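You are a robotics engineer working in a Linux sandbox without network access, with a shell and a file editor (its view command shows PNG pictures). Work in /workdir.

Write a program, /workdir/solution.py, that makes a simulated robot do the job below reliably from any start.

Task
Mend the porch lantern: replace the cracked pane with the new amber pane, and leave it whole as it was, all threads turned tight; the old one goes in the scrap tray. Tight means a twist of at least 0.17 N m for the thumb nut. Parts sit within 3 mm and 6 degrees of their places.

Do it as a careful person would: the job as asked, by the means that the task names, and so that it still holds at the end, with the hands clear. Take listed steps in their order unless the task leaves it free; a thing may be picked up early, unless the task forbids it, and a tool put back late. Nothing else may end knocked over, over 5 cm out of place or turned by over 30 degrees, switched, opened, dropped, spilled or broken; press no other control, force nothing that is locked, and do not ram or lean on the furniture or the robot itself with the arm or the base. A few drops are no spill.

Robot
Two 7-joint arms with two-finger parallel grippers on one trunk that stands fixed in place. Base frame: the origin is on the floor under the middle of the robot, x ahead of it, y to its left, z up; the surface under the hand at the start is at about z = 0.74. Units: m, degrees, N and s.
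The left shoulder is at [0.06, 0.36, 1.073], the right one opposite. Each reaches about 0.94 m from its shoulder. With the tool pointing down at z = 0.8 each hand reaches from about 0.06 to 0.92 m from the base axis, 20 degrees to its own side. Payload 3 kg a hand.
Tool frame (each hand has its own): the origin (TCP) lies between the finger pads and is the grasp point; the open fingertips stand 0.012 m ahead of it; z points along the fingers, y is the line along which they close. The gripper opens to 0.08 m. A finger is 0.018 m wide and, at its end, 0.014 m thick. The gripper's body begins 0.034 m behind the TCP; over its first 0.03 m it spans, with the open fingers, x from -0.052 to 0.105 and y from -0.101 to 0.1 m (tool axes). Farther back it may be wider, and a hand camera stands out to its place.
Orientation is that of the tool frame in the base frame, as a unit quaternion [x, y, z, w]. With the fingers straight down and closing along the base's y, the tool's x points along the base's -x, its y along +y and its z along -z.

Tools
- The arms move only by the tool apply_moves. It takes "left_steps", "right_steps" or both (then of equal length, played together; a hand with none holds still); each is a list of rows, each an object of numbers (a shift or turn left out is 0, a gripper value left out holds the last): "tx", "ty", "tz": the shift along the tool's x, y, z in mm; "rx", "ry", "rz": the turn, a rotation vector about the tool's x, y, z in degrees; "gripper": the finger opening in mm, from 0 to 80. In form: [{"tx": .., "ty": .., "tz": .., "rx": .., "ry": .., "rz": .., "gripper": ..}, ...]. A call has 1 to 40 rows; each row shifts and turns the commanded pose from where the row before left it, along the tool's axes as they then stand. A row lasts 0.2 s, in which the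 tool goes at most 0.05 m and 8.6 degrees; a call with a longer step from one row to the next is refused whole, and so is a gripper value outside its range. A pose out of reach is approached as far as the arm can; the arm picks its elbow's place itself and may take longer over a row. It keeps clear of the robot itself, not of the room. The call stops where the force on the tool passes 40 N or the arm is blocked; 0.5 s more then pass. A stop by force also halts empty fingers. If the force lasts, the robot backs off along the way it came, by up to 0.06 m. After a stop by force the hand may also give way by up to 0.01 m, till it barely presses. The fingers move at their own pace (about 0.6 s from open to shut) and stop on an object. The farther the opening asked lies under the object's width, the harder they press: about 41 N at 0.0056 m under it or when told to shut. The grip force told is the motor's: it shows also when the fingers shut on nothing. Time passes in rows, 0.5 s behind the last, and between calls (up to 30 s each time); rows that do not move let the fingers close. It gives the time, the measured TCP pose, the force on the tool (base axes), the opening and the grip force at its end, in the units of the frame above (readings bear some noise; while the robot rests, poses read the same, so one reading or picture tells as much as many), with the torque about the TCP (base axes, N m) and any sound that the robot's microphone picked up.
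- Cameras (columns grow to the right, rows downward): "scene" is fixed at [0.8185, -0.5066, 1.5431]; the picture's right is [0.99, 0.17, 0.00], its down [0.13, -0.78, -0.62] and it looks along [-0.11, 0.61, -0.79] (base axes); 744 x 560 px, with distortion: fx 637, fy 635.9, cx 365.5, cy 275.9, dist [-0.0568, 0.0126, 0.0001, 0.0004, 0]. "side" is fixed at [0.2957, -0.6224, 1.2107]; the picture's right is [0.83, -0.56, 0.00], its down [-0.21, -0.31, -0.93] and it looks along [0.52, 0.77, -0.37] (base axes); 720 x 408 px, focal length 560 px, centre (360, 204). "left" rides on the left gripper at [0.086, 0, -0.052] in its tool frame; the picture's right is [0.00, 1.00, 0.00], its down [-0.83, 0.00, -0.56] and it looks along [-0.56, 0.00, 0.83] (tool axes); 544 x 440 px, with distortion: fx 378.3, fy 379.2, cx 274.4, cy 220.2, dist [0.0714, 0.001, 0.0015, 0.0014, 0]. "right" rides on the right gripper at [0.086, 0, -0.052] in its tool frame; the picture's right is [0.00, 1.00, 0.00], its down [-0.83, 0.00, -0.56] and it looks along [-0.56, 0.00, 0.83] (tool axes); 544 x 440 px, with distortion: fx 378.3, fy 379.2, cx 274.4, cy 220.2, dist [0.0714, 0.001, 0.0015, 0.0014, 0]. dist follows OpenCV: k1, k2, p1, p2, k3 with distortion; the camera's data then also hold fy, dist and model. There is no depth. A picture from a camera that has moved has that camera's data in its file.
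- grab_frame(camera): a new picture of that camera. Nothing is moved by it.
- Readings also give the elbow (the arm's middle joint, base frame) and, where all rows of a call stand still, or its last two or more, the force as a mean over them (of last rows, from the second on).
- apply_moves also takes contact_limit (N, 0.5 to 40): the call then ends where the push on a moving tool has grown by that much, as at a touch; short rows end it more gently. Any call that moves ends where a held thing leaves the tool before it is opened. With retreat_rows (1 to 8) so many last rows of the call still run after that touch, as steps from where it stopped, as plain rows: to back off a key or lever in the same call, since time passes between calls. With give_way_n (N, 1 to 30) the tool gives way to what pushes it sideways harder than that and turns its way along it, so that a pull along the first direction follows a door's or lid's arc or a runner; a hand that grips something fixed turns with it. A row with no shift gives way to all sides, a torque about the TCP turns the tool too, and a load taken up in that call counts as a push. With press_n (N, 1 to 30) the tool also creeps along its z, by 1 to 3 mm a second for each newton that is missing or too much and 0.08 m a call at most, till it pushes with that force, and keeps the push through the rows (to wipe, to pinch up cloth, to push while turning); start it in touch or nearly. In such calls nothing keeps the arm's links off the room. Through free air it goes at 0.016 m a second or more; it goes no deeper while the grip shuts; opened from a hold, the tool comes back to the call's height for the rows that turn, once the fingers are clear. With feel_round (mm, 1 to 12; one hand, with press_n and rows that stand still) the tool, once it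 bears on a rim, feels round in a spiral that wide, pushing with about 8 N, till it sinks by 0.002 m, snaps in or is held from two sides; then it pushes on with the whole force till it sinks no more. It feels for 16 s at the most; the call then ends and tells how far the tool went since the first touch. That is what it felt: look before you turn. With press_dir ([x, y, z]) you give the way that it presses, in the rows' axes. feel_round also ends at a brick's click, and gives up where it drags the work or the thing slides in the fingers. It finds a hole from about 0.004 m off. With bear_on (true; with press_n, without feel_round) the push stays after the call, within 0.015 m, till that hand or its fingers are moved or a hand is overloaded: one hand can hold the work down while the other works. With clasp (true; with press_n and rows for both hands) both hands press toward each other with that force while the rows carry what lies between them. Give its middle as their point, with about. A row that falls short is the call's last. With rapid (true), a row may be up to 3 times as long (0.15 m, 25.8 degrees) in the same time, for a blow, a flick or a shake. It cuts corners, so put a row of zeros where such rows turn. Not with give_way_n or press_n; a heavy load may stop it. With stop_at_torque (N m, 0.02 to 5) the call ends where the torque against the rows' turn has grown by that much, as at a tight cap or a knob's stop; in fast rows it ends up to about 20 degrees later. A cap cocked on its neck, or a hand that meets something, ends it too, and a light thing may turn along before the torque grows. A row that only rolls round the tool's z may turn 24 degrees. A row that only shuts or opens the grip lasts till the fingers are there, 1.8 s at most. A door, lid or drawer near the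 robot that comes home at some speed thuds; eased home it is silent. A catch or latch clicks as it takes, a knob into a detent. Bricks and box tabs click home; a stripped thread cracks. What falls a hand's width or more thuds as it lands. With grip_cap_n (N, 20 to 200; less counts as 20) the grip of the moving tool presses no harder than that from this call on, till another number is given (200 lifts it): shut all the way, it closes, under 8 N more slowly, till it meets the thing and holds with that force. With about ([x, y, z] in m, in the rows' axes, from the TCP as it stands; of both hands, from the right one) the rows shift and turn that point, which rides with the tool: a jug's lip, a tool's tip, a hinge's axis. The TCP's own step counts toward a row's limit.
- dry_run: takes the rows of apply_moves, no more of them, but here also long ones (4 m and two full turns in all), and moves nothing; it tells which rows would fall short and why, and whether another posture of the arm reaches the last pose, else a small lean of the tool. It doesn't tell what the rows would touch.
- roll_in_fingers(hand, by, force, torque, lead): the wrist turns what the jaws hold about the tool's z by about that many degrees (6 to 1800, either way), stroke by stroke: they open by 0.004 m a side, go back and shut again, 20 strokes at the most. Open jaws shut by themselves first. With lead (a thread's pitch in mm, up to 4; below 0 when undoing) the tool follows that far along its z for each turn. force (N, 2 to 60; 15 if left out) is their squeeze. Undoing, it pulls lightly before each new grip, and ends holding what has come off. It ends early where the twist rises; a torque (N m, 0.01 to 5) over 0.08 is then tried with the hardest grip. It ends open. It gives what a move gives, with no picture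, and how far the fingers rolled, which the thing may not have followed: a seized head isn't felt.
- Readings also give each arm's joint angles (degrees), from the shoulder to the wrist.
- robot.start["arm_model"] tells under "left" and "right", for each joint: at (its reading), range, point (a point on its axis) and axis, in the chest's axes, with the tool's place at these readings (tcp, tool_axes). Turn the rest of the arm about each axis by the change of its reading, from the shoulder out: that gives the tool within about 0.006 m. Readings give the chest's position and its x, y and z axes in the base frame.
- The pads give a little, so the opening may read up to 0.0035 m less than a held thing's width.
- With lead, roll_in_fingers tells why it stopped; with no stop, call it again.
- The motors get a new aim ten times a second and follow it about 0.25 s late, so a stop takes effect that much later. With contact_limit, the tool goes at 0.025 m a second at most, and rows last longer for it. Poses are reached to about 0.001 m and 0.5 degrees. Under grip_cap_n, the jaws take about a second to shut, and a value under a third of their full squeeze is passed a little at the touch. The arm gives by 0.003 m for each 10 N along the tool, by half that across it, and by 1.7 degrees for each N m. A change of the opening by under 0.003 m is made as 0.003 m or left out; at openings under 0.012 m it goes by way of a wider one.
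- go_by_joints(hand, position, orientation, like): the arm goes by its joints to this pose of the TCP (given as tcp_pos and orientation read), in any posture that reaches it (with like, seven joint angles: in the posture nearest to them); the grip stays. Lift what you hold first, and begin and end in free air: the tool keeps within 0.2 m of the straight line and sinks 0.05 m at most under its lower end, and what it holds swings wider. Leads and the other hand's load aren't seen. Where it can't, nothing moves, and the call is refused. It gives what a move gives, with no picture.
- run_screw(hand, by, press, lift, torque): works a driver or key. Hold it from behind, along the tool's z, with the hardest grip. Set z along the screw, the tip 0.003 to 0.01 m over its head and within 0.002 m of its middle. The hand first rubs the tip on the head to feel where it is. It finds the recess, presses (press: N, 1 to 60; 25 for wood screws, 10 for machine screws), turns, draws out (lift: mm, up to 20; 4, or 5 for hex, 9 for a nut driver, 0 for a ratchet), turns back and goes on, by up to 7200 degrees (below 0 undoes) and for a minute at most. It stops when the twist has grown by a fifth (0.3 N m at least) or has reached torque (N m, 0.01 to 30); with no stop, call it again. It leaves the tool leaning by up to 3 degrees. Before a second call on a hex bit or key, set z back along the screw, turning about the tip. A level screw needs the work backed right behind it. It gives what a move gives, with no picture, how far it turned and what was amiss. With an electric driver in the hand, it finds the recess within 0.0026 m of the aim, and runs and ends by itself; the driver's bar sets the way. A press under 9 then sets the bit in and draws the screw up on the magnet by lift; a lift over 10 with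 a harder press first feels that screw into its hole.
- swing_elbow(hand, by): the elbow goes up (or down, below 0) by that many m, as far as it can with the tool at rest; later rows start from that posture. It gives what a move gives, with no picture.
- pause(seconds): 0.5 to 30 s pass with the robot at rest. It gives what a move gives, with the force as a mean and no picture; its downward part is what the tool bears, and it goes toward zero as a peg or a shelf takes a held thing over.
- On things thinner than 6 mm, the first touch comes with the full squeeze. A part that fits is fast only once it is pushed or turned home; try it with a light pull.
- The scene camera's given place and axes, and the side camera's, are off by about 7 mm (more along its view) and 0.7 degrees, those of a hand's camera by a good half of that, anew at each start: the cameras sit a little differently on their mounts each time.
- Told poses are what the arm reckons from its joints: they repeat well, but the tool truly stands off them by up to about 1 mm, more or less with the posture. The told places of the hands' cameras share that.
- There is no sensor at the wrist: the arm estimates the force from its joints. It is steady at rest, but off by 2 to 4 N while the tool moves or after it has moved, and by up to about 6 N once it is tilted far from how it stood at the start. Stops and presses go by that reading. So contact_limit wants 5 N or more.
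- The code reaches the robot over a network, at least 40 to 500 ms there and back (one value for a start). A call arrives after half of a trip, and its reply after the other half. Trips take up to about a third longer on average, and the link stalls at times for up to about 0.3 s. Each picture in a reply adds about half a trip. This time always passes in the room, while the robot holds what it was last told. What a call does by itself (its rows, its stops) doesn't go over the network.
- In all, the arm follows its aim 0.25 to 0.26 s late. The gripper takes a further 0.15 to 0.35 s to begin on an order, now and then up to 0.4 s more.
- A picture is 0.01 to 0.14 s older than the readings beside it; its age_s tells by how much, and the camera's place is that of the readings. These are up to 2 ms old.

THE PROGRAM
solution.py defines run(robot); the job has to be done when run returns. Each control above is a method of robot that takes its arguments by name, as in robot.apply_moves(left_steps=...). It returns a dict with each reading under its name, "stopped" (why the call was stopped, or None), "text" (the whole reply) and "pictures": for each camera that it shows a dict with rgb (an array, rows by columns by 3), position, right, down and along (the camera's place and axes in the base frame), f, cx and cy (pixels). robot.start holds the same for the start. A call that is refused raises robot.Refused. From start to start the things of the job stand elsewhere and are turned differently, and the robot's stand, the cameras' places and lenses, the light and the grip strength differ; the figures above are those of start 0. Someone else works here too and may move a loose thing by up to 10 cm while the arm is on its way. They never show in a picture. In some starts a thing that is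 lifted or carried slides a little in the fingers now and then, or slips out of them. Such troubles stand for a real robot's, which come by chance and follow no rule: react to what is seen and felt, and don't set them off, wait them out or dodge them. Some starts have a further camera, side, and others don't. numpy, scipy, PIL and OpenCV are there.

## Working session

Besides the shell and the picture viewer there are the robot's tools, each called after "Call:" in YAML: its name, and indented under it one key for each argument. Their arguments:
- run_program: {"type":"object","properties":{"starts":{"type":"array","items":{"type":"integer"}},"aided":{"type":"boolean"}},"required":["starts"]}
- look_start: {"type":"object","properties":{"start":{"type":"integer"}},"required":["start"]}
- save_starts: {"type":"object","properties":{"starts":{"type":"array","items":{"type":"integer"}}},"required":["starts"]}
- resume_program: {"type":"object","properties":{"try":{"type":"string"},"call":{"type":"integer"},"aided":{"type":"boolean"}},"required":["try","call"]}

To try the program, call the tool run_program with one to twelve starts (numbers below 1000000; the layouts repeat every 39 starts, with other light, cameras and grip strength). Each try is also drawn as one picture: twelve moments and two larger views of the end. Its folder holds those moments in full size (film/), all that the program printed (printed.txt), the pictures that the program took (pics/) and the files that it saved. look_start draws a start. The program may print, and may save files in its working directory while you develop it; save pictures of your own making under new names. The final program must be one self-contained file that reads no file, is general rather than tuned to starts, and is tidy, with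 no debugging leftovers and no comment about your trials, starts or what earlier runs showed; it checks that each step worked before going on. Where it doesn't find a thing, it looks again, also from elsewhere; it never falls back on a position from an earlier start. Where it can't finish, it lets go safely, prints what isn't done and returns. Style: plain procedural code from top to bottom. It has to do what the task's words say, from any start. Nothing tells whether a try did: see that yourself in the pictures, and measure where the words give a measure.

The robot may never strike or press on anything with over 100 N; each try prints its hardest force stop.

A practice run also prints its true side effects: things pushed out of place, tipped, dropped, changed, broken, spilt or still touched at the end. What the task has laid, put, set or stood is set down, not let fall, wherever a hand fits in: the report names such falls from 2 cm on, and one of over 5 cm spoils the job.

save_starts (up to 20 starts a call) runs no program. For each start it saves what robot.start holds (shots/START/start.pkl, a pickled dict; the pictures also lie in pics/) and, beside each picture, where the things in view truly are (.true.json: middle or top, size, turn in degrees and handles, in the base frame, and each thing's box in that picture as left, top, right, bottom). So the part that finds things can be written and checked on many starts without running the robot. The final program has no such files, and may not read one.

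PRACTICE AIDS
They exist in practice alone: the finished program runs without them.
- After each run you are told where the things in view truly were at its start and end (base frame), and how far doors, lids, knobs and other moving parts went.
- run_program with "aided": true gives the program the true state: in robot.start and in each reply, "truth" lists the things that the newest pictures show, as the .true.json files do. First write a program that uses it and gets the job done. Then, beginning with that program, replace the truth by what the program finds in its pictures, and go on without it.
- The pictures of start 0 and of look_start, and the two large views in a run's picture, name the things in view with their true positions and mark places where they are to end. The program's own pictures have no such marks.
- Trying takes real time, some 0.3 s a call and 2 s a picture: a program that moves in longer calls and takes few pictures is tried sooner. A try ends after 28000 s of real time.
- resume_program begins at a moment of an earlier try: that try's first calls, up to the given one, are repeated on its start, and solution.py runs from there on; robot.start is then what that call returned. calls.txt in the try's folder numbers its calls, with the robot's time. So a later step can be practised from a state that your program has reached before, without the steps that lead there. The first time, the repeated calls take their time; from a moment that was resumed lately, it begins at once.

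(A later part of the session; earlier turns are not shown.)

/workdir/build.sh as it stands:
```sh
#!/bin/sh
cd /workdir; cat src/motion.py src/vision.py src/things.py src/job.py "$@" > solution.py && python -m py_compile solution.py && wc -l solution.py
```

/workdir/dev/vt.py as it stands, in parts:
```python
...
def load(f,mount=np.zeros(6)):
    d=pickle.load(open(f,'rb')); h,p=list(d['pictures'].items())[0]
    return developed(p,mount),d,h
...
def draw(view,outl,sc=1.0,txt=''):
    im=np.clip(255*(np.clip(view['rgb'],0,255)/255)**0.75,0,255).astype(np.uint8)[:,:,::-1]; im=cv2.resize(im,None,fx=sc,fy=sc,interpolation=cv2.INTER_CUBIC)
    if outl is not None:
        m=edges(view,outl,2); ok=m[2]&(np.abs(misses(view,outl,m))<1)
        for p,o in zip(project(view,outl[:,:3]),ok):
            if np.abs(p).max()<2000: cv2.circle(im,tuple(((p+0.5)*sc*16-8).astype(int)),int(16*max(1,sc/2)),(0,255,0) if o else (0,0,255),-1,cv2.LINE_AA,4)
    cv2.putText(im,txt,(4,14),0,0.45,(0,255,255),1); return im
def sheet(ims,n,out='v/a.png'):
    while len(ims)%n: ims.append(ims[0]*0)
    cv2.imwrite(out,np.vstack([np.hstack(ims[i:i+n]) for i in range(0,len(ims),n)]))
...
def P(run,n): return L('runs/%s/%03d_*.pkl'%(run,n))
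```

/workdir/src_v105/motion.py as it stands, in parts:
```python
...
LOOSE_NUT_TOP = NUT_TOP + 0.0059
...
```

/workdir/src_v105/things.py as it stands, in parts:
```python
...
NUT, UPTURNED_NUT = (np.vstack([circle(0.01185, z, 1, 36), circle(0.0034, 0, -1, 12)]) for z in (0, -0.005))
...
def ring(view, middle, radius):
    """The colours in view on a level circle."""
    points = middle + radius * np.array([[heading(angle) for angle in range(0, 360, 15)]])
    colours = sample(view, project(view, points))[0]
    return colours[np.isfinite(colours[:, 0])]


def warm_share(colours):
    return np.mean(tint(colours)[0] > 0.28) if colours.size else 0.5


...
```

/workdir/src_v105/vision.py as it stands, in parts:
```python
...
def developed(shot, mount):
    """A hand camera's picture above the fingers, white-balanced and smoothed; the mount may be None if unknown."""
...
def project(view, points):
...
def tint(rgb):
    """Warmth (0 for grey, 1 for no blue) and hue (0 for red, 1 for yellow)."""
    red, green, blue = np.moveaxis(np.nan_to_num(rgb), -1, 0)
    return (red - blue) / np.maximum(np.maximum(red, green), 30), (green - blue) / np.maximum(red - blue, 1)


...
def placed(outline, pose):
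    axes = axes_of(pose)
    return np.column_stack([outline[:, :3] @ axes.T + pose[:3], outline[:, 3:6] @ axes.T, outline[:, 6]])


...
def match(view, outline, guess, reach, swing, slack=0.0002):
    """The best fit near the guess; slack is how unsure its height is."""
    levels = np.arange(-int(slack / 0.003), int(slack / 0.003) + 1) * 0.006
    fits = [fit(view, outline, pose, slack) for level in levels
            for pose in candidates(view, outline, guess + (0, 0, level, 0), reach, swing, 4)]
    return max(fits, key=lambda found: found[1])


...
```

View /workdir/runs/105_start237/film.png

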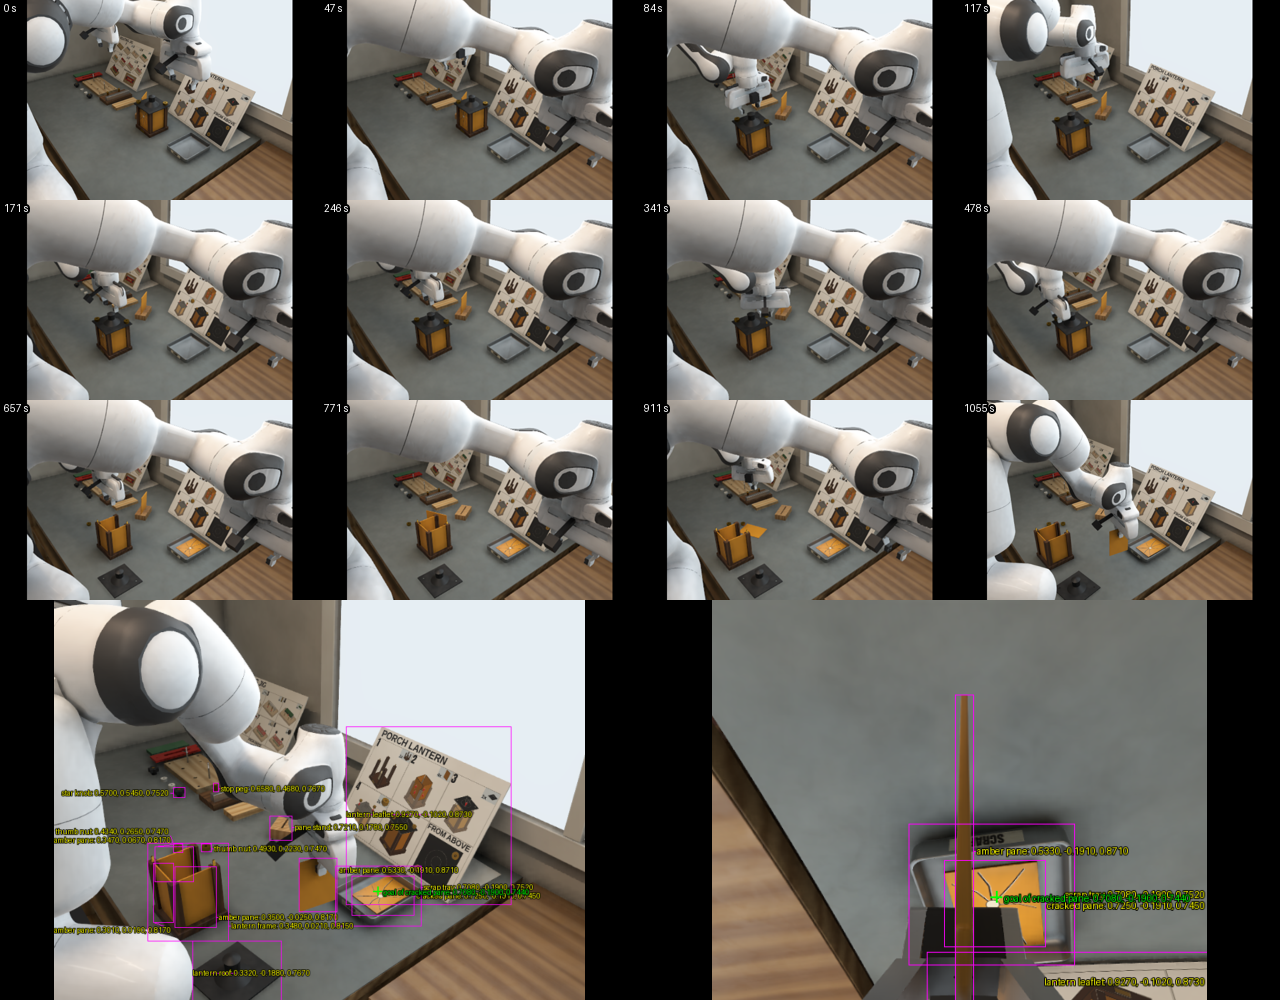

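```bash
cd /workdir && cat > /tmp/b.py <<'E'
exec(open('dev/vt.py').read())
ims=[]
for n in (8,9,10):
    v=P('105_start237',n)[0]
    ims.append(draw(v,None,1,str(n)))
for n in (8,9,10):
    v=P('105_start237',n)[0]
    warmth, hue = tint(v["rgb"])
    amber = (warmth > 0.36) & (hue > 0.4) & (warmth * v["rgb"][..., 0] > 0.5 * np.median(v["rgb"]))
    ims.append(np.dstack([amber*255]*3).astype(np.uint8))
    px=project(v,np.array([[0.5074,0.1475,0.743]]))[0].astype(int)
    print(n,px, warmth[px[1]-8:px[1]+8,px[0]-8:px[0]+8].mean() if 0<px[0]<544 and 0<px[1]<440 else None, hue[px[1]-8:px[1]+8,px[0]-8:px[0]+8].mean())
sheet(ims,3)
E
python /tmp/b.py
```

```text
8 [231 128] 0.6746606 0.5360513
9 [311  75] 0.77282065 0.5660285
10 [118  36] 0.75184727 0.56507
```

View /workdir/v/a.png

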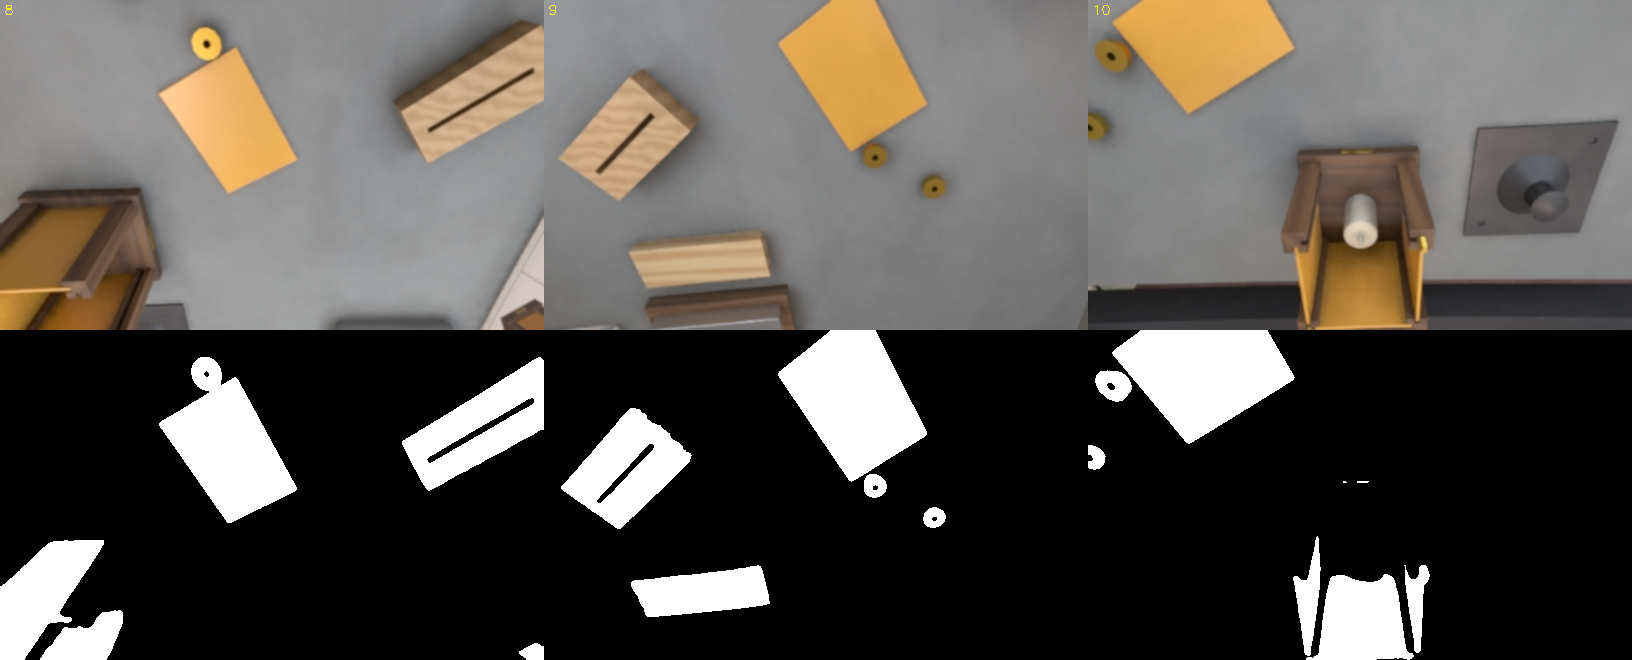

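```bash
cd /workdir && ./build.sh && grep -c "pickle\|log(" solution.py; python - <<'E'
import ast,re
s=open('/workdir/solution.py').read()
t=ast.parse(s)
names=[n.name for n in t.body if isinstance(n,ast.FunctionDef)]
for n in t.body:
    if isinstance(n,ast.Assign):
        for x in ast.walk(n.targets[0]):
            if isinstance(x,ast.Name): names.append(x.id)
print([n for n in names if len(re.findall(r'\b'+n+r'\b',s))<2], max(map(len,s.split('\n'))))
E
md5sum solution.py; cp solution.py /tmp/clean_v106.py
```

```text
1684 solution.py
1
['run'] 132
671c2f7cf6d52f42e79e177b35a4f7d2  solution.py
```

Call:
run_program:
  starts: [247,248,249,250,251,252,253,254,255,256,257,258]

```text
start 247: the program ran to its end; ended at 1325 s after 775 calls; force stops 0; side effects: none; picture: runs/106_start247/film.png
truly, at the start (base frame, m): amber pane middle [0.676, 0.179, 0.807], turned -28.0 degrees; amber pane middle [0.728, -0.001, 0.817], turned 0.0 degrees; amber pane middle [0.774, 0.045, 0.817], turned 90.0 degrees; amber pane middle [0.728, 0.091, 0.817], turned -180.0 degrees; lantern roof middle [0.728, 0.045, 0.905], turned -90.0 degrees; thumb nut middle [0.682, 0.091, 0.889], turned -90.0 degrees; thumb nut middle [0.774, -0.001, 0.889], turned -90.0 degrees; cracked pane middle [0.682, 0.045, 0.817], turned -90.0 degrees; scrap tray top [0.758, -0.19, 0.744], turned -90.0 degrees; scrap tray middle [0.758, -0.19, 0.752], turned -90.0 degrees; pane stand middle [0.678, 0.181, 0.755], turned -28.0 degrees; lantern frame middle [0.728, 0.045, 0.815], turned -90.0 degrees; pine blank middle [0.748, 0.333, 0.749], turned 0.0 degrees; stop peg middle [0.708, 0.468, 0.767], turned -90.0 degrees; aluminum fence middle [0.748, 0.417, 0.766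], turned 0.0 degrees
truly, at the end (base frame, m): amber pane middle [0.682, 0.045, 0.817], turned 91.0 degrees; amber pane middle [0.775, 0.046, 0.817], turned 91.0 degrees; amber pane middle [0.728, 0.092, 0.817], turned -179.0 degrees; lantern roof middle [0.729, 0.045, 0.905], turned -90.0 degrees; thumb nut middle [0.682, 0.091, 0.889], turned 46.0 degrees; thumb nut middle [0.775, 0.0, 0.889], turned 70.0 degrees; cracked pane middle [0.776, -0.19, 0.745], turned 90.0 degrees; scrap tray top [0.759, -0.189, 0.744], turned -90.0 degrees
The lantern is mended.

start 248: the program ran to its end; ended at 1676 s after 827 calls; force stops 0; side effects: none; picture: runs/106_start248/film.png
truly, at the start (base frame, m): amber pane middle [0.754, 0.197, 0.807], turned 10.0 degrees; amber pane middle [0.678, -0.001, 0.817], turned 0.0 degrees; amber pane middle [0.678, 0.091, 0.817], turned -180.0 degrees; lantern roof middle [0.678, 0.045, 0.905], turned -90.0 degrees; thumb nut middle [0.632, 0.091, 0.889], turned -90.0 degrees; thumb nut middle [0.724, -0.001, 0.889], turned -90.0 degrees; cracked pane middle [0.632, 0.045, 0.817], turned -90.0 degrees; scrap tray top [0.708, -0.19, 0.744], turned -90.0 degrees; scrap tray middle [0.708, -0.19, 0.752], turned -90.0 degrees; lantern frame middle [0.678, 0.045, 0.815], turned -90.0 degrees; pine blank middle [0.698, 0.333, 0.749], turned 0.0 degrees; pane stand middle [0.754, 0.2, 0.755], turned 10.0 degrees; lantern leaflet middle [0.907, -0.099, 0.873], turned -91.0 degrees
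truly, at the end (base frame, m): amber pane middle [0.632, 0.045, 0.817], turned 90.0 degrees; lantern roof middle [0.679, 0.046, 0.905], turned -90.0 degrees; thumb nut middle [0.632, 0.092, 0.889], turned 60.0 degrees; thumb nut middle [0.724, -0.001, 0.889], turned 178.0 degrees; cracked pane middle [0.725, -0.192, 0.745], turned 90.0 degrees; scrap tray top [0.708, -0.19, 0.744], turned -90.0 degrees; star knob middle [0.57, 0.545, 0.752], turned 90.0 degrees; stop peg middle [0.658, 0.468, 0.767], turned -90.0 degrees
A part has slipped out of the left hand.
A part has slipped out of the left hand.
The lantern is mended.

start 249: the program ran to its end; ended at 1348 s after 804 calls; force stops 0; side effects: none; picture: runs/106_start249/film.png
truly, at the start (base frame, m): amber pane middle [0.677, 0.212, 0.807], turned -2.0 degrees; amber pane middle [0.678, -0.001, 0.817], turned 0.0 degrees; amber pane middle [0.678, 0.091, 0.817], turned -180.0 degrees; lantern roof middle [0.678, 0.045, 0.905], turned -90.0 degrees; thumb nut middle [0.632, 0.091, 0.889], turned -90.0 degrees; thumb nut middle [0.724, -0.001, 0.889], turned -90.0 degrees; cracked pane middle [0.632, 0.045, 0.817], turned -90.0 degrees; scrap tray top [0.708, -0.19, 0.744], turned -90.0 degrees; pane stand middle [0.678, 0.215, 0.755], turned -2.0 degrees; pine blank middle [0.698, 0.333, 0.749], turned 0.0 degrees; aluminum fence middle [0.698, 0.417, 0.766], turned 0.0 degrees; stop peg middle [0.658, 0.468, 0.767], turned -90.0 degrees; scrap tray middle [0.708, -0.19, 0.752], turned -90.0 degrees; peg holder middle [0.698, 0.44, 0.75], turned -90.0 degrees; lantern frame middle [0.678, 0.045, 0.815], turned -90.0 degrees; stop peg middle [0.738, 0.468, 0.767], turned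 -90.0 degrees
truly, at the end (base frame, m): amber pane middle [0.633, 0.047, 0.817], turned 90.0 degrees; amber pane middle [0.678, 0.0, 0.817], turned 0.0 degrees; lantern roof middle [0.678, 0.046, 0.905], turned -90.0 degrees; thumb nut middle [0.633, 0.093, 0.889], turned 34.0 degrees; thumb nut middle [0.724, 0.0, 0.889], turned -153.0 degrees; cracked pane middle [0.726, -0.191, 0.745], turned 90.0 degrees; scrap tray top [0.709, -0.19, 0.744], turned -90.0 degrees; star knob middle [0.57, 0.545, 0.752], turned 90.0 degrees; stop peg middle [0.658, 0.468, 0.767], turned -90.0 degrees
A part has slipped out of the left hand.
A part has slipped out of the left hand.
A part has slipped out of the left hand.
The lantern is mended.

start 250: the program ran to its end; ended at 1295 s after 763 calls; force stops 0; side effects: none; picture: runs/106_start250/film.png
truly, at the start (base frame, m): amber pane middle [0.594, 0.219, 0.807], turned 4.0 degrees; amber pane middle [0.678, -0.001, 0.817], turned 0.0 degrees; amber pane middle [0.678, 0.091, 0.817], turned -180.0 degrees; lantern roof middle [0.678, 0.045, 0.905], turned -90.0 degrees; thumb nut middle [0.632, 0.091, 0.889], turned -90.0 degrees; thumb nut middle [0.724, -0.001, 0.889], turned -90.0 degrees; cracked pane middle [0.632, 0.045, 0.817], turned -90.0 degrees; scrap tray top [0.708, -0.19, 0.744], turned -90.0 degrees; pane stand middle [0.593, 0.222, 0.755], turned 4.0 degrees; aluminum fence middle [0.698, 0.417, 0.766], turned 0.0 degrees; pine blank middle [0.698, 0.333, 0.749], turned 0.0 degrees; stop peg middle [0.658, 0.468, 0.767], turned -90.0 degrees; peg holder middle [0.698, 0.44, 0.75], turned -90.0 degrees; stop peg middle [0.738, 0.468, 0.767], turned -90.0 degrees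; scrap tray middle [0.708, -0.19, 0.752], turned -90.0 degrees; lantern frame middle [0.678, 0.045, 0.815], turned -90.0 degrees
truly, at the end (base frame, m): amber pane middle [0.632, 0.045, 0.817], turned 89.0 degrees; lantern roof middle [0.678, 0.044, 0.905], turned -90.0 degrees; thumb nut middle [0.633, 0.091, 0.889], turned 74.0 degrees; thumb nut middle [0.724, -0.002, 0.889], turned 44.0 degrees; cracked pane middle [0.725, -0.189, 0.745], turned 90.0 degrees; scrap tray top [0.708, -0.19, 0.744], turned -90.0 degrees
A part has slipped out of the left hand.
The lantern is mended.

start 251: the program ran to its end; ended at 958 s after 475 calls; force stops 0; side effects: lantern frame was pushed out of place; picture: runs/106_start251/film.png
truly, at the start (base frame, m): amber pane middle [0.793, 0.333, 0.807], turned -4.0 degrees; amber pane middle [0.678, 0.099, 0.817], turned 0.0 degrees; amber pane middle [0.678, 0.191, 0.817], turned -180.0 degrees; lantern roof middle [0.678, 0.145, 0.905], turned -90.0 degrees; thumb nut middle [0.632, 0.191, 0.889], turned -90.0 degrees; thumb nut middle [0.724, 0.099, 0.889], turned -90.0 degrees; cracked pane middle [0.632, 0.145, 0.817], turned -90.0 degrees; scrap tray top [0.708, -0.09, 0.744], turned -90.0 degrees; lantern frame middle [0.678, 0.145, 0.815], turned -90.0 degrees; pine blank middle [0.698, 0.433, 0.749], turned 0.0 degrees; aluminum fence middle [0.698, 0.517, 0.766], turned 0.0 degrees
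truly, at the end (base frame, m): amber pane middle [0.489, 0.102, 0.817], turned -88.0 degrees; amber pane middle [0.397, 0.099, 0.817], turned -88.0 degrees; amber pane middle [0.445, 0.054, 0.817], turned 2.0 degrees; lantern roof middle [0.443, 0.101, 0.905], turned 92.0 degrees; thumb nut middle [0.396, 0.145, 0.895], turned 179.0 degrees; thumb nut middle [0.309, 0.159, 0.747], turned -59.0 degrees; cracked pane middle [0.725, -0.092, 0.745], turned 90.0 degrees; scrap tray top [0.708, -0.09, 0.744], turned -90.0 degrees; star knob middle [0.57, 0.645, 0.752], turned 90.0 degrees; stop peg middle [0.658, 0.568, 0.767], turned -90.0 degrees; aluminum fence middle [0.698, 0.517, 0.766], turned 0.0 degrees
A part has slipped out of the left hand.
Stopped, as a nut could not be gripped on its stud. Not done: put nuts on, put lantern back

start 252: the program ran to its end; ended at 1572 s after 778 calls; force stops 0; side effects: none; picture: runs/106_start252/film.png
truly, at the start (base frame, m): amber pane middle [0.775, 0.282, 0.807], turned -29.0 degrees; amber pane middle [0.678, 0.049, 0.817], turned 0.0 degrees; amber pane middle [0.678, 0.141, 0.817], turned -180.0 degrees; lantern roof middle [0.678, 0.095, 0.905], turned -90.0 degrees; thumb nut middle [0.632, 0.141, 0.889], turned -90.0 degrees; thumb nut middle [0.724, 0.049, 0.889], turned -90.0 degrees; cracked pane middle [0.632, 0.095, 0.817], turned -90.0 degrees; scrap tray top [0.708, -0.14, 0.744], turned -90.0 degrees; lantern frame middle [0.678, 0.095, 0.815], turned -90.0 degrees; scrap tray middle [0.708, -0.14, 0.752], turned -90.0 degrees
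truly, at the end (base frame, m): amber pane middle [0.632, 0.095, 0.817], turned 90.0 degrees; lantern roof middle [0.678, 0.095, 0.905], turned -90.0 degrees; thumb nut middle [0.632, 0.141, 0.889], turned 91.0 degrees; thumb nut middle [0.724, 0.049, 0.889], turned 72.0 degrees; cracked pane middle [0.725, -0.141, 0.745], turned 90.0 degrees; scrap tray top [0.708, -0.14, 0.744], turned -90.0 degrees
The lantern is mended.

start 253: the program ran to its end; ended at 1499 s after 819 calls; force stops 0; side effects: none; picture: runs/106_start253/film.png
truly, at the start (base frame, m): amber pane middle [0.695, 0.287, 0.807], turned -14.0 degrees; amber pane middle [0.678, 0.099, 0.817], turned 0.0 degrees; amber pane middle [0.678, 0.191, 0.817], turned -180.0 degrees; lantern roof middle [0.678, 0.145, 0.905], turned -90.0 degrees; thumb nut middle [0.632, 0.191, 0.889], turned -90.0 degrees; thumb nut middle [0.724, 0.099, 0.889], turned -90.0 degrees; cracked pane middle [0.632, 0.145, 0.817], turned -90.0 degrees; scrap tray top [0.708, -0.09, 0.744], turned -90.0 degrees; scrap tray middle [0.708, -0.09, 0.752], turned -90.0 degrees; lantern frame middle [0.678, 0.145, 0.815], turned -90.0 degrees; pane stand middle [0.696, 0.29, 0.755], turned -14.0 degrees
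truly, at the end (base frame, m): amber pane middle [0.632, 0.145, 0.817], turned -90.0 degrees; amber pane middle [0.678, 0.191, 0.817], turned -180.0 degrees; lantern roof middle [0.678, 0.146, 0.905], turned -90.0 degrees; thumb nut middle [0.632, 0.191, 0.889], turned 70.0 degrees; thumb nut middle [0.724, 0.099, 0.889], turned 58.0 degrees; cracked pane middle [0.725, -0.091, 0.745], turned 90.0 degrees; scrap tray top [0.708, -0.09, 0.744], turned -90.0 degrees; stop peg middle [0.658, 0.568, 0.767], turned -90.0 degrees; aluminum fence middle [0.698, 0.517, 0.766], turned 0.0 degrees
A part has slipped out of the left hand.
The lantern is mended.

start 254: the program ran to its end; ended at 1493 s after 784 calls; force stops 0; side effects: none; picture: runs/106_start254/film.png
truly, at the start (base frame, m): amber pane middle [0.594, 0.19, 0.807], turned 7.0 degrees; amber pane middle [0.678, -0.051, 0.817], turned 0.0 degrees; amber pane middle [0.678, 0.041, 0.817], turned -180.0 degrees; lantern roof middle [0.678, -0.005, 0.905], turned -90.0 degrees; thumb nut middle [0.632, 0.041, 0.889], turned -90.0 degrees; thumb nut middle [0.724, -0.051, 0.889], turned -90.0 degrees; cracked pane middle [0.632, -0.005, 0.817], turned -90.0 degrees; scrap tray top [0.708, -0.24, 0.744], turned -90.0 degrees; pane stand middle [0.594, 0.193, 0.755], turned 7.0 degrees; aluminum fence middle [0.698, 0.367, 0.766], turned 0.0 degrees; pine blank middle [0.698, 0.283, 0.749], turned 0.0 degrees; scrap tray middle [0.708, -0.24, 0.752], turned -90.0 degrees; stop peg middle [0.658, 0.418, 0.767], turned -90.0 degrees; peg holder middle [0.698, 0.39, 0.75], turned -90.0 degrees; stop peg middle [0.738, 0.418, 0.767], turned -90.0 degrees; star knob middle [0.57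, 0.495, 0.752], turned 90.0 degrees
truly, at the end (base frame, m): amber pane middle [0.632, -0.005, 0.817], turned 90.0 degrees; amber pane middle [0.678, 0.042, 0.817], turned 180.0 degrees; lantern roof middle [0.678, -0.005, 0.905], turned -90.0 degrees; thumb nut middle [0.632, 0.041, 0.889], turned 49.0 degrees; thumb nut middle [0.724, -0.051, 0.889], turned 105.0 degrees; cracked pane middle [0.725, -0.24, 0.745], turned 90.0 degrees; scrap tray top [0.708, -0.24, 0.744], turned -90.0 degrees; star knob middle [0.57, 0.495, 0.752], turned 90.0 degrees
The lantern is mended.

start 255: the program ran to its end; ended at 1464 s after 864 calls; force stops 0; side effects: none; picture: runs/106_start255/film.png
truly, at the start (base frame, m): amber pane middle [0.781, 0.274, 0.807], turned 23.0 degrees; amber pane middle [0.728, 0.049, 0.817], turned 0.0 degrees; amber pane middle [0.728, 0.141, 0.817], turned -180.0 degrees; lantern roof middle [0.728, 0.095, 0.905], turned -90.0 degrees; thumb nut middle [0.682, 0.141, 0.889], turned -90.0 degrees; thumb nut middle [0.774, 0.049, 0.889], turned -90.0 degrees; cracked pane middle [0.682, 0.095, 0.817], turned -90.0 degrees; scrap tray top [0.758, -0.14, 0.744], turned -90.0 degrees; scrap tray middle [0.758, -0.14, 0.752], turned -90.0 degrees
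truly, at the end (base frame, m): amber pane middle [0.682, 0.097, 0.817], turned 89.0 degrees; amber pane middle [0.728, 0.143, 0.817], turned 179.0 degrees; lantern roof middle [0.728, 0.096, 0.905], turned -91.0 degrees; thumb nut middle [0.682, 0.143, 0.889], turned 86.0 degrees; thumb nut middle [0.773, 0.05, 0.889], turned 138.0 degrees; cracked pane middle [0.775, -0.142, 0.745], turned 90.0 degrees; scrap tray top [0.758, -0.14, 0.744], turned -90.0 degrees; star knob middle [0.62, 0.595, 0.752], turned 90.0 degrees
A part has slipped out of the left hand.
The lantern is mended.

start 256: the program ran to its end; ended at 1306 s after 753 calls; force stops 0; side effects: none; picture: runs/106_start256/film.png
truly, at the start (base frame, m): amber pane middle [0.663, 0.271, 0.807], turned -32.0 degrees; amber pane middle [0.678, 0.049, 0.817], turned 0.0 degrees; amber pane middle [0.678, 0.141, 0.817], turned -180.0 degrees; lantern roof middle [0.678, 0.095, 0.905], turned -90.0 degrees; thumb nut middle [0.632, 0.141, 0.889], turned -90.0 degrees; thumb nut middle [0.724, 0.049, 0.889], turned -90.0 degrees; cracked pane middle [0.632, 0.095, 0.817], turned -90.0 degrees; scrap tray top [0.708, -0.14, 0.744], turned -90.0 degrees; scrap tray middle [0.708, -0.14, 0.752], turned -90.0 degrees; pane stand middle [0.665, 0.274, 0.755], turned -32.0 degrees; lantern frame middle [0.678, 0.095, 0.815], turned -90.0 degrees; pine blank middle [0.698, 0.383, 0.749], turned 0.0 degrees; aluminum fence middle [0.698, 0.467, 0.766], turned 0.0 degrees; stop peg middle [0.658, 0.518, 0.767], turned -90.0 degrees; peg holder middle [0.698, 0.49, 0.75], turned -90.0 degrees
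truly, at the end (base frame, m): amber pane middle [0.631, 0.094, 0.817], turned 90.0 degrees; amber pane middle [0.678, 0.141, 0.817], turned 180.0 degrees; lantern roof middle [0.678, 0.095, 0.905], turned -90.0 degrees; thumb nut middle [0.632, 0.14, 0.889], turned 92.0 degrees; thumb nut middle [0.724, 0.048, 0.889], turned 57.0 degrees; cracked pane middle [0.725, -0.139, 0.745], turned 90.0 degrees; scrap tray top [0.708, -0.14, 0.744], turned -90.0 degrees
A part has slipped out of the left hand.
The lantern is mended.

start 257: the program ran to its end; ended at 1469 s after 718 calls; force stops 0; side effects: none; picture: runs/106_start257/film.png
truly, at the start (base frame, m): amber pane middle [0.725, 0.192, 0.807], turned -15.0 degrees; amber pane middle [0.678, -0.051, 0.817], turned 0.0 degrees; amber pane middle [0.678, 0.041, 0.817], turned -180.0 degrees; lantern roof middle [0.678, -0.005, 0.905], turned -90.0 degrees; thumb nut middle [0.632, 0.041, 0.889], turned -90.0 degrees; thumb nut middle [0.724, -0.051, 0.889], turned -90.0 degrees; cracked pane middle [0.632, -0.005, 0.817], turned -90.0 degrees; scrap tray top [0.708, -0.24, 0.744], turned -90.0 degrees; aluminum fence middle [0.698, 0.367, 0.766], turned 0.0 degrees; scrap tray middle [0.708, -0.24, 0.752], turned -90.0 degrees; pine blank middle [0.698, 0.283, 0.749], turned 0.0 degrees; pane stand middle [0.726, 0.195, 0.755], turned -15.0 degrees; stop peg middle [0.658, 0.418, 0.767], turned -90.0 degrees; peg holder middle [0.698, 0.39, 0.75], turned -90.0 degrees; stop peg middle [0.738, 0.418, 0.767], turned -90.0 degrees; lantern frame middle [0.678, -0.005, 0.815], turned -90.0 degrees
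truly, at the end (base frame, m): amber pane middle [0.632, -0.004, 0.817], turned 90.0 degrees; lantern roof middle [0.678, -0.005, 0.905], turned -90.0 degrees; thumb nut middle [0.632, 0.042, 0.889], turned 102.0 degrees; thumb nut middle [0.724, -0.05, 0.889], turned 64.0 degrees; cracked pane middle [0.725, -0.242, 0.745], turned 90.0 degrees; scrap tray top [0.708, -0.24, 0.744], turned -90.0 degrees
The lantern is mended.

start 258: the program ran to its end; ended at 1291 s after 752 calls; force stops 0; side effects: none; picture: runs/106_start258/film.png
truly, at the start (base frame, m): amber pane middle [0.793, 0.115, 0.807], turned 23.0 degrees; amber pane middle [0.678, -0.101, 0.817], turned 0.0 degrees; amber pane middle [0.678, -0.009, 0.817], turned -180.0 degrees; lantern roof middle [0.678, -0.055, 0.905], turned -90.0 degrees; thumb nut middle [0.632, -0.009, 0.889], turned -90.0 degrees; thumb nut middle [0.724, -0.101, 0.889], turned -90.0 degrees; cracked pane middle [0.632, -0.055, 0.817], turned -90.0 degrees; scrap tray top [0.708, -0.29, 0.744], turned -90.0 degrees; scrap tray middle [0.708, -0.29, 0.752], turned -90.0 degrees; lantern frame middle [0.678, -0.055, 0.815], turned -90.0 degrees; pine blank middle [0.698, 0.233, 0.749], turned 0.0 degrees; aluminum fence middle [0.698, 0.317, 0.766], turned 0.0 degrees; stop peg middle [0.658, 0.368, 0.767], turned -90.0 degrees; peg holder middle [0.698, 0.34, 0.75], turned -90.0 degrees; star knob middle [0.57, 0.445, 0.752], turned 90.0 degrees; pane stand middle [0.792, 0.118, 0.755], turned 23.0 degrees
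truly, at the end (base frame, m): amber pane middle [0.633, -0.055, 0.817], turned 89.0 degrees; amber pane middle [0.678, -0.101, 0.817], turned -1.0 degrees; lantern roof middle [0.678, -0.055, 0.905], turned -91.0 degrees; thumb nut middle [0.633, -0.008, 0.889], turned 90.0 degrees; thumb nut middle [0.724, -0.101, 0.889], turned 79.0 degrees; cracked pane middle [0.725, -0.293, 0.745], turned 90.0 degrees; scrap tray top [0.708, -0.29, 0.744], turned -90.0 degrees
The lantern is mended.
```

```bash
cd /workdir; tail -62 runs/106_start251/calls.txt | cut -c1-190; ls runs/106_start251/pics | tail -24
```

```text
414 826.0 s grab_frame
415 827.7 s apply_moves
416 828.0 s grab_frame
417 832.8 s apply_moves
418 836.1 s apply_moves
419 836.4 s grab_frame
420 838.4 s apply_moves
421 838.8 s grab_frame
422 840.0 s apply_moves
423 841.8 s go_by_joints
424 846.3 s apply_moves
425 852.9 s apply_moves
426 853.3 s grab_frame
427 854.6 s apply_moves
428 855.6 s apply_moves
429 856.6 s apply_moves
430 859.1 s apply_moves
431 860.5 s apply_moves
432 862.4 s apply_moves
433 864.1 s apply_moves
434 864.4 s grab_frame
435 868.0 s apply_moves
436 869.7 s apply_moves
437 871.3 s apply_moves
438 874.8 s apply_moves
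439 878.6 s apply_moves
440 879.0 s grab_frame
441 880.5 s apply_moves
442 881.6 s apply_moves
443 882.6 s apply_moves
444 884.2 s apply_moves
445 901.6 s apply_moves
446 902.7 s apply_moves
447 906.5 s apply_moves
448 908.4 s apply_moves
449 909.9 s apply_moves
450 911.3 s apply_moves
451 916.1 s go_by_joints
452 918.5 s apply_moves
453 918.8 s grab_frame
454 922.9 s apply_moves
455 923.2 s grab_frame
456 928.5 s apply_moves
457 929.7 s apply_moves
458 930.0 s grab_frame
459 931.4 s apply_moves
460 934.1 s apply_moves
461 934.4 s grab_frame
462 937.6 s apply_moves
463 938.7 s apply_moves
464 939.0 s grab_frame
465 940.4 s apply_moves
466 943.1 s apply_moves
467 943.5 s grab_frame
468 946.6 s apply_moves
469 947.7 s apply_moves
470 948.1 s grab_frame
471 949.5 s apply_moves
472 952.1 s apply_moves
473 952.4 s grab_frame
474 957.0 s apply_moves
475 958.1 s apply_moves
472_left.json
472_left.png
477_left.json
477_left.png
485_left.json
485_left.png
491_left.json
491_left.png
505_left.json
505_left.png
507_left.json
507_left.png
511_left.json
511_left.png
514_left.json
514_left.png
517_left.json
517_left.png
520_left.json
520_left.png
523_left.json
523_left.png
526_left.json
526_left.png
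```

```bash
cd /workdir && cat src/vision.py | sed -n 1,183p | grep -n "def developed" -A22; cat runs/106_start251/pics/511_left.json | head -c 900; cat > /tmp/b.py <<'E'
import cv2,numpy as np
ims=[]
for n in (491,505,507,511,514,517,520,523):
    im=cv2.imread('runs/106_start251/pics/%d_left.png'%n); im=cv2.resize(im,None,fx=0.8,fy=0.8); cv2.putText(im,str(n),(4,14),0,0.5,(0,255,255),1); ims.append(im)
cv2.imwrite('v/a.png',np.vstack([np.hstack(ims[:4]),np.hstack(ims[4:])]))
E
python /tmp/b.py
```

```text
11:def developed(shot, mount):
12-    """A hand camera's picture above the fingers, white-balanced and smoothed; the mount may be None if unknown."""
13-    rgb = shot["rgb"][:330].astype(np.float32)
14-    grey = np.ptp(rgb, axis=2) < 0.22 * rgb.max(axis=2)
15-    cast = rgb[grey].mean(axis=0) if grey.mean() > 0.05 else np.ones(3, np.float32)
16-    axes = Rotation.from_matrix(np.column_stack([shot["right"], shot["down"], shot["along"]])).as_matrix()
17-    lens = np.array([[shot["f"], 0, shot["cx"]], [0, shot.get("fy", shot["f"]), shot["cy"]], [0, 0, 1]])
18-    view = {"rgb": cv2.GaussianBlur(rgb * (cast.mean() / cast), (0, 0), 0.7), "lens": lens,
19-            "dist": np.array(shot.get("dist", np.zeros(5)), float), "told": (np.array(shot["position"]), axes),
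20-            "slack": 0.006 if mount is None else 0.0}
21-    return mounted(view, np.zeros(6) if mount is None else mount)
22-
23-
24-def project(view, points):
25-    local = (points - view["position"]) @ view["axes"]
26-    x, y = np.moveaxis(local[..., :2] / np.maximum(local[..., 2:], 0.001), -1, 0)
27-    k1, k2, p1, p2, k3 = view["dist"]
28-    r2 = np.minimum(x * x + y * y, 2.0)
29-    swell = 1 + r2 * (k1 + r2 * (k2 + r2 * k3))
30-    bent = [x * swell + 2 * p1 * x * y + p2 * (r2 + 2 * x * x), y * swell + p1 * (r2 + 2 * y * y) + 2 * p2 * x * y]
31-    return np.stack(bent, axis=-1) * np.diag(view["lens"])[:2] + view["lens"][:2, 2]
32-
33-
{"position": [0.3608, 0.0652, 1.0065], "right": [-0.9128, 0.4085, 0.0007], "down": [0.3389, 0.7562, 0.5597], "along": [0.2282, 0.5112, -0.8287], "f": 378.3, "cx": 274.4, "cy": 220.2, "fy": 379.2, "dist": [0.0714, 0.001, 0.0015, 0.0014, 0], "model": "radial", "age_s": 0.039}
```

View /workdir/v/a.png

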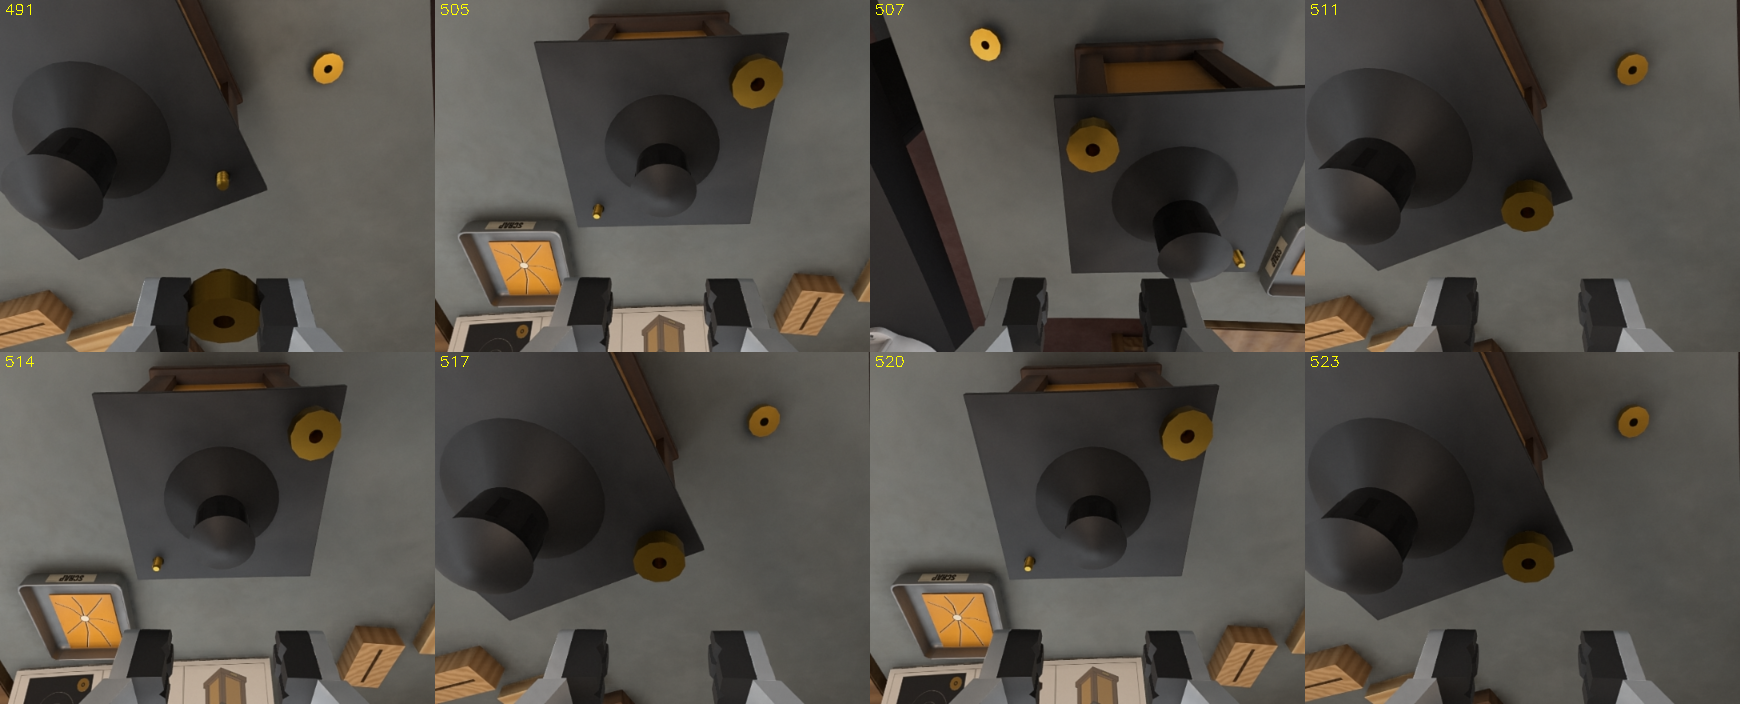

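```bash
cd /workdir && sed -n 1,10p src/vision.py; sed -n 34,183p src/vision.py; cat > /tmp/b.py <<'E'
exec(open('dev/vt.py').read())
import json
from PIL import Image
def J(run,n,h='left',mount=np.zeros(6)):
    d=json.load(open('runs/%s/pics/%03d_%s.json'%(run,n,h))); d['rgb']=np.array(Image.open('runs/%s/pics/%03d_%s.png'%(run,n,h)).convert('RGB'))
    return developed(d,mount)
ims=[]
for n in (507,511,517,523):
    v=J('106_start251',n); g=np.array([0.396,0.145,LOOSE_NUT_TOP,0])
    p,s=match(v,NUT,g,0.008,0,0.0002); p2,s2=match(v,UPTURNED_NUT,g,0.008,0,0.0002)
    print(n,(p-g)[:3]*1000,s,s2,warm_share(ring(v,p[:3],0.008)))
    im=draw(v,placed(NUT,p),4,str(n)); c=(project(v,p[None,:3])[0]*4).astype(int)
    ims.append(im[c[1]-200:c[1]+200,c[0]-200:c[0]+200] if c[1]<1120 else im[-400:,c[0]-200:c[0]+200])
sheet(ims,4)
E
python /tmp/b.py
```

```text
# Cameras

def mounted(view, mount):
    """The view with its camera shifted and turned by the error of its mount."""
    position, axes = view["told"]
    return dict(view, position=position + axes @ mount[:3], axes=axes @ rotation(mount[3:]))


def ray(view, pixel):
    flat = cv2.undistortPoints(np.array([[pixel]], float), view["lens"], view["dist"]).ravel()
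    return view["axes"] @ np.append(flat, 1.0)


def on_level(view, pixel, z):
    way = ray(view, pixel)
    return view["position"] + way * (z - view["position"][2]) / way[2]


def sample(view, pixels):
    """Colours at a 2-d array of pixels, NaN outside the picture."""
    return cv2.remap(view["rgb"], pixels.astype(np.float32), None, cv2.INTER_LINEAR, borderValue=(np.nan,) * 3)


def patch(view, middle, first, second, half, cell):
    """The picture as it falls on a rectangle in the room, and that rectangle's points."""
    a, b = (np.arange(-round(size / cell), round(size / cell) + 1) * cell for size in half)
    points = middle + a[:, None, None] * np.asarray(first) + b[None, :, None] * np.asarray(second)
    return sample(view, project(view, points)), points


def tint(rgb):
    """Warmth (0 for grey, 1 for no blue) and hue (0 for red, 1 for yellow)."""
    red, green, blue = np.moveaxis(np.nan_to_num(rgb), -1, 0)
    return (red - blue) / np.maximum(np.maximum(red, green), 30), (green - blue) / np.maximum(red - blue, 1)


# Outlines: rows of a point, the edge's direction, and 1, -1 or 0 for more, less or any glow on its left

GLOW = np.array([1.0, 0.2, -0.6], np.float32)


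def polygon(corners, z, shade, spacing=0.004):
    rows = []
    for start, end in zip(np.array(corners), np.roll(corners, -1, axis=0)):
        length = np.linalg.norm(end - start)
        count = max(round(length / spacing), 1)
        rows += [[*start + (end - start) * (k + 0.5) / count, z, *(end - start) / length, 0, shade] for k in range(count)]
    return np.array(rows)


def box(length, width, z, shade, middle=(0, 0), spacing=0.004):
    corners = np.array([[-1, -1], [1, -1], [1, 1], [-1, 1]]) * (length / 2, width / 2) + middle
    return polygon(corners, z, shade, spacing)


def circle(radius, z, shade, count=24):
    return np.array([[*radius * heading(a)[:2], z, *heading(a + 90), shade] for a in np.arange(count) * 360 / count])


def placed(outline, pose):
    axes = axes_of(pose)
    return np.column_stack([outline[:, :3] @ axes.T + pose[:3], outline[:, 3:6] @ axes.T, outline[:, 6]])


def edges(view, outline, reach):
    """For each outline point: the strongest edge nearby, its normal, whether there is one, and whether it is in view."""
    pixels = project(view, outline[:, :3])
    along = project(view, outline[:, :3] + 0.0005 * outline[:, 3:6]) - pixels
    along /= np.linalg.norm(along, axis=1, keepdims=True) + 1e-9
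    across = along[:, ::-1] * (1, -1)
    steps = np.arange(-2 * reach - 2, 2 * reach + 3) / 2
    line = pixels[:, None] + steps[:, None] * across[:, None]
    profile = np.mean([sample(view, line + k * along[:, None]) for k in (-1.5, 0, 1.5)], axis=0)
    shown = np.isfinite(profile).all(axis=(1, 2))
    slope, steps, shade = np.nan_to_num(profile[:, 4:] - profile[:, :-4]), steps[2:-2], outline[:, 6:]
    strength = np.where(shade == 0, np.sqrt((slope ** 2).mean(axis=2)), shade * (slope @ GLOW))
    before, peak, after = strength[:, :-2], strength[:, 1:-1], strength[:, 2:]
    merit = np.where((peak >= before) & (peak > after) & (peak > 2.5), np.sqrt(np.abs(peak)), 0)
    best = np.arange(len(outline)), np.argmax(merit * np.exp(-(steps[1:-1] / reach) ** 2), axis=1)
    bend = np.minimum(before[best] - 2 * peak[best] + after[best], -1e-6)
    offset = steps[1:-1][best[1]] + np.clip((before[best] - after[best]) / bend / 4, -0.5, 0.5)
    return pixels + offset[:, None] * across, across, shown & (merit[best] > 0), shown


def misses(view, outline, marks):
    pixels, across, found, _ = marks
    return ((project(view, outline[:, :3]) - pixels) * across).sum(axis=1) * found


def fit(view, outline, pose, slack):
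    """The pose laid on the picture's edges, and the share of the outline that they bear out."""
    level, scale = pose[2], np.append([0.001] * 3, np.ones(len(pose) - 3))
    for reach in (6, 3, 2):
        marks = edges(view, placed(outline, pose), reach)

        def cost(change):
            trial = pose + change * scale
            miss = misses(view, placed(outline, trial), marks)
            return np.concatenate([miss / np.sqrt(1 + (3 * miss / reach) ** 2), [(trial[2] - level) / slack], 0.03 * change])

        pose = pose + least_squares(cost, np.zeros(len(pose)), max_nfev=15).x * scale
    close = marks[2] & (np.abs(misses(view, placed(outline, pose), marks)) < 1.0)
    return pose, close.sum() / max(marks[3].sum(), 0.6 * len(outline))


def candidates(view, outline, guess, reach, swing, count, cell=0.002):
    """The poses within reach and swing of the guess at which the outline best matches the picture's edges."""
    size, rim = int(reach / cell) + 1, int(np.linalg.norm(outline[:, :2], axis=1).max() / cell) + 2
    slopes, fields = {}, {}
    for z in set(outline[:, 2]):
        flat = patch(view, guess[:3] + z * UP, (1, 0, 0), (0, 1, 0), [(size + rim) * cell] * 2, cell / 2)[0]
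        flat = cv2.GaussianBlur(flat, (5, 5), 1.0)
        slopes[z] = [np.nan_to_num(slope[::2, ::2]) for slope in np.gradient(flat, axis=(0, 1))]
    yaws = guess[3] + np.arange(-swing, swing + 1, 2.0)
    scores = np.zeros((len(yaws), 2 * size + 1, 2 * size + 1), np.float32)
    for score, yaw in zip(scores, yaws):
        for z, (x, y, _, dx, dy, _, shade) in zip(outline[::2, 2], placed(outline[::2], np.array([0, 0, 0, yaw]))):
            key = z, round(np.degrees(np.arctan2(dy, dx)) / 15) % 24, shade
            if key not in fields:
                cos, sin, _ = heading(key[1] * 15).astype(np.float32)
                across, along = cos * slopes[z][1] - sin * slopes[z][0], cos * slopes[z][0] + sin * slopes[z][1]
                along = np.abs(along).mean(axis=2)
                across = np.maximum(shade * (across @ GLOW), 0) if shade else np.abs(across).mean(axis=2)
                fields[key] = np.maximum(across - along, 0) / (across + along + 1.5)
            row, column = rim + round(x / cell), rim + round(y / cell)
            score += fields[key][row:row + 2 * size + 1, column:column + 2 * size + 1]
    poses = []
    for _ in range(count):
        layer, row, column = np.unravel_index(np.argmax(scores), scores.shape)
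        poses.append(np.array([guess[0] + (row - size) * cell, guess[1] + (column - size) * cell, guess[2], yaws[layer]]))
        scores[max(layer - 4, 0):layer + 5, max(row - 2, 0):row + 3, max(column - 2, 0):column + 3] = 0
    return poses


def match(view, outline, guess, reach, swing, slack=0.0002):
    """The best fit near the guess; slack is how unsure its height is."""
    levels = np.arange(-int(slack / 0.003), int(slack / 0.003) + 1) * 0.006
    fits = [fit(view, outline, pose, slack) for level in levels
            for pose in candidates(view, outline, guess + (0, 0, level, 0), reach, swing, 4)]
    return max(fits, key=lambda found: found[1])


def solve_mount(views, outline, poses):
    """The error of the camera's mount that brings several views of the standing lantern into accord."""
    scale = np.array([0.003, 0.003, 0.006, 0.35, 0.35, 0.35, 0.001, 0.001, 1.0])
    values = np.append(np.zeros(6), np.mean(poses, axis=0)[[0, 1, 3]])
    for spread in (20.0, 1.0, 0.6):
        marks = [edges(view, placed(outline, pose), 2) for view, pose in zip(views, poses)]

        def cost(change):
            trial = values + change * scale
            shape = placed(outline, np.insert(trial[6:], 2, POST_TOP))
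            miss = np.concatenate([misses(mounted(view, trial[:6]), shape, mark) for view, mark in zip(views, marks)])
            return np.concatenate([miss / np.sqrt(1 + (miss / spread) ** 2), 1.5 * (trial / scale)[:6]])

        values = values + least_squares(cost, np.zeros(9)).x * scale
        views, poses = [mounted(view, values[:6]) for view in views], [np.insert(values[6:], 2, POST_TOP)] * len(views)
    return values[:6], poses[0]
507 [ 1.98 -3.94 -0.  ] 1.0 0.4375 1.0
511 [0.5  3.41 0.02] 0.7708333333333334 0.6666666666666666 1.0
517 [0.63 3.33 0.02] 0.8541666666666666 0.625 1.0
523 [ 0.64  3.52 -0.  ] 0.6458333333333334 0.6875 1.0
```

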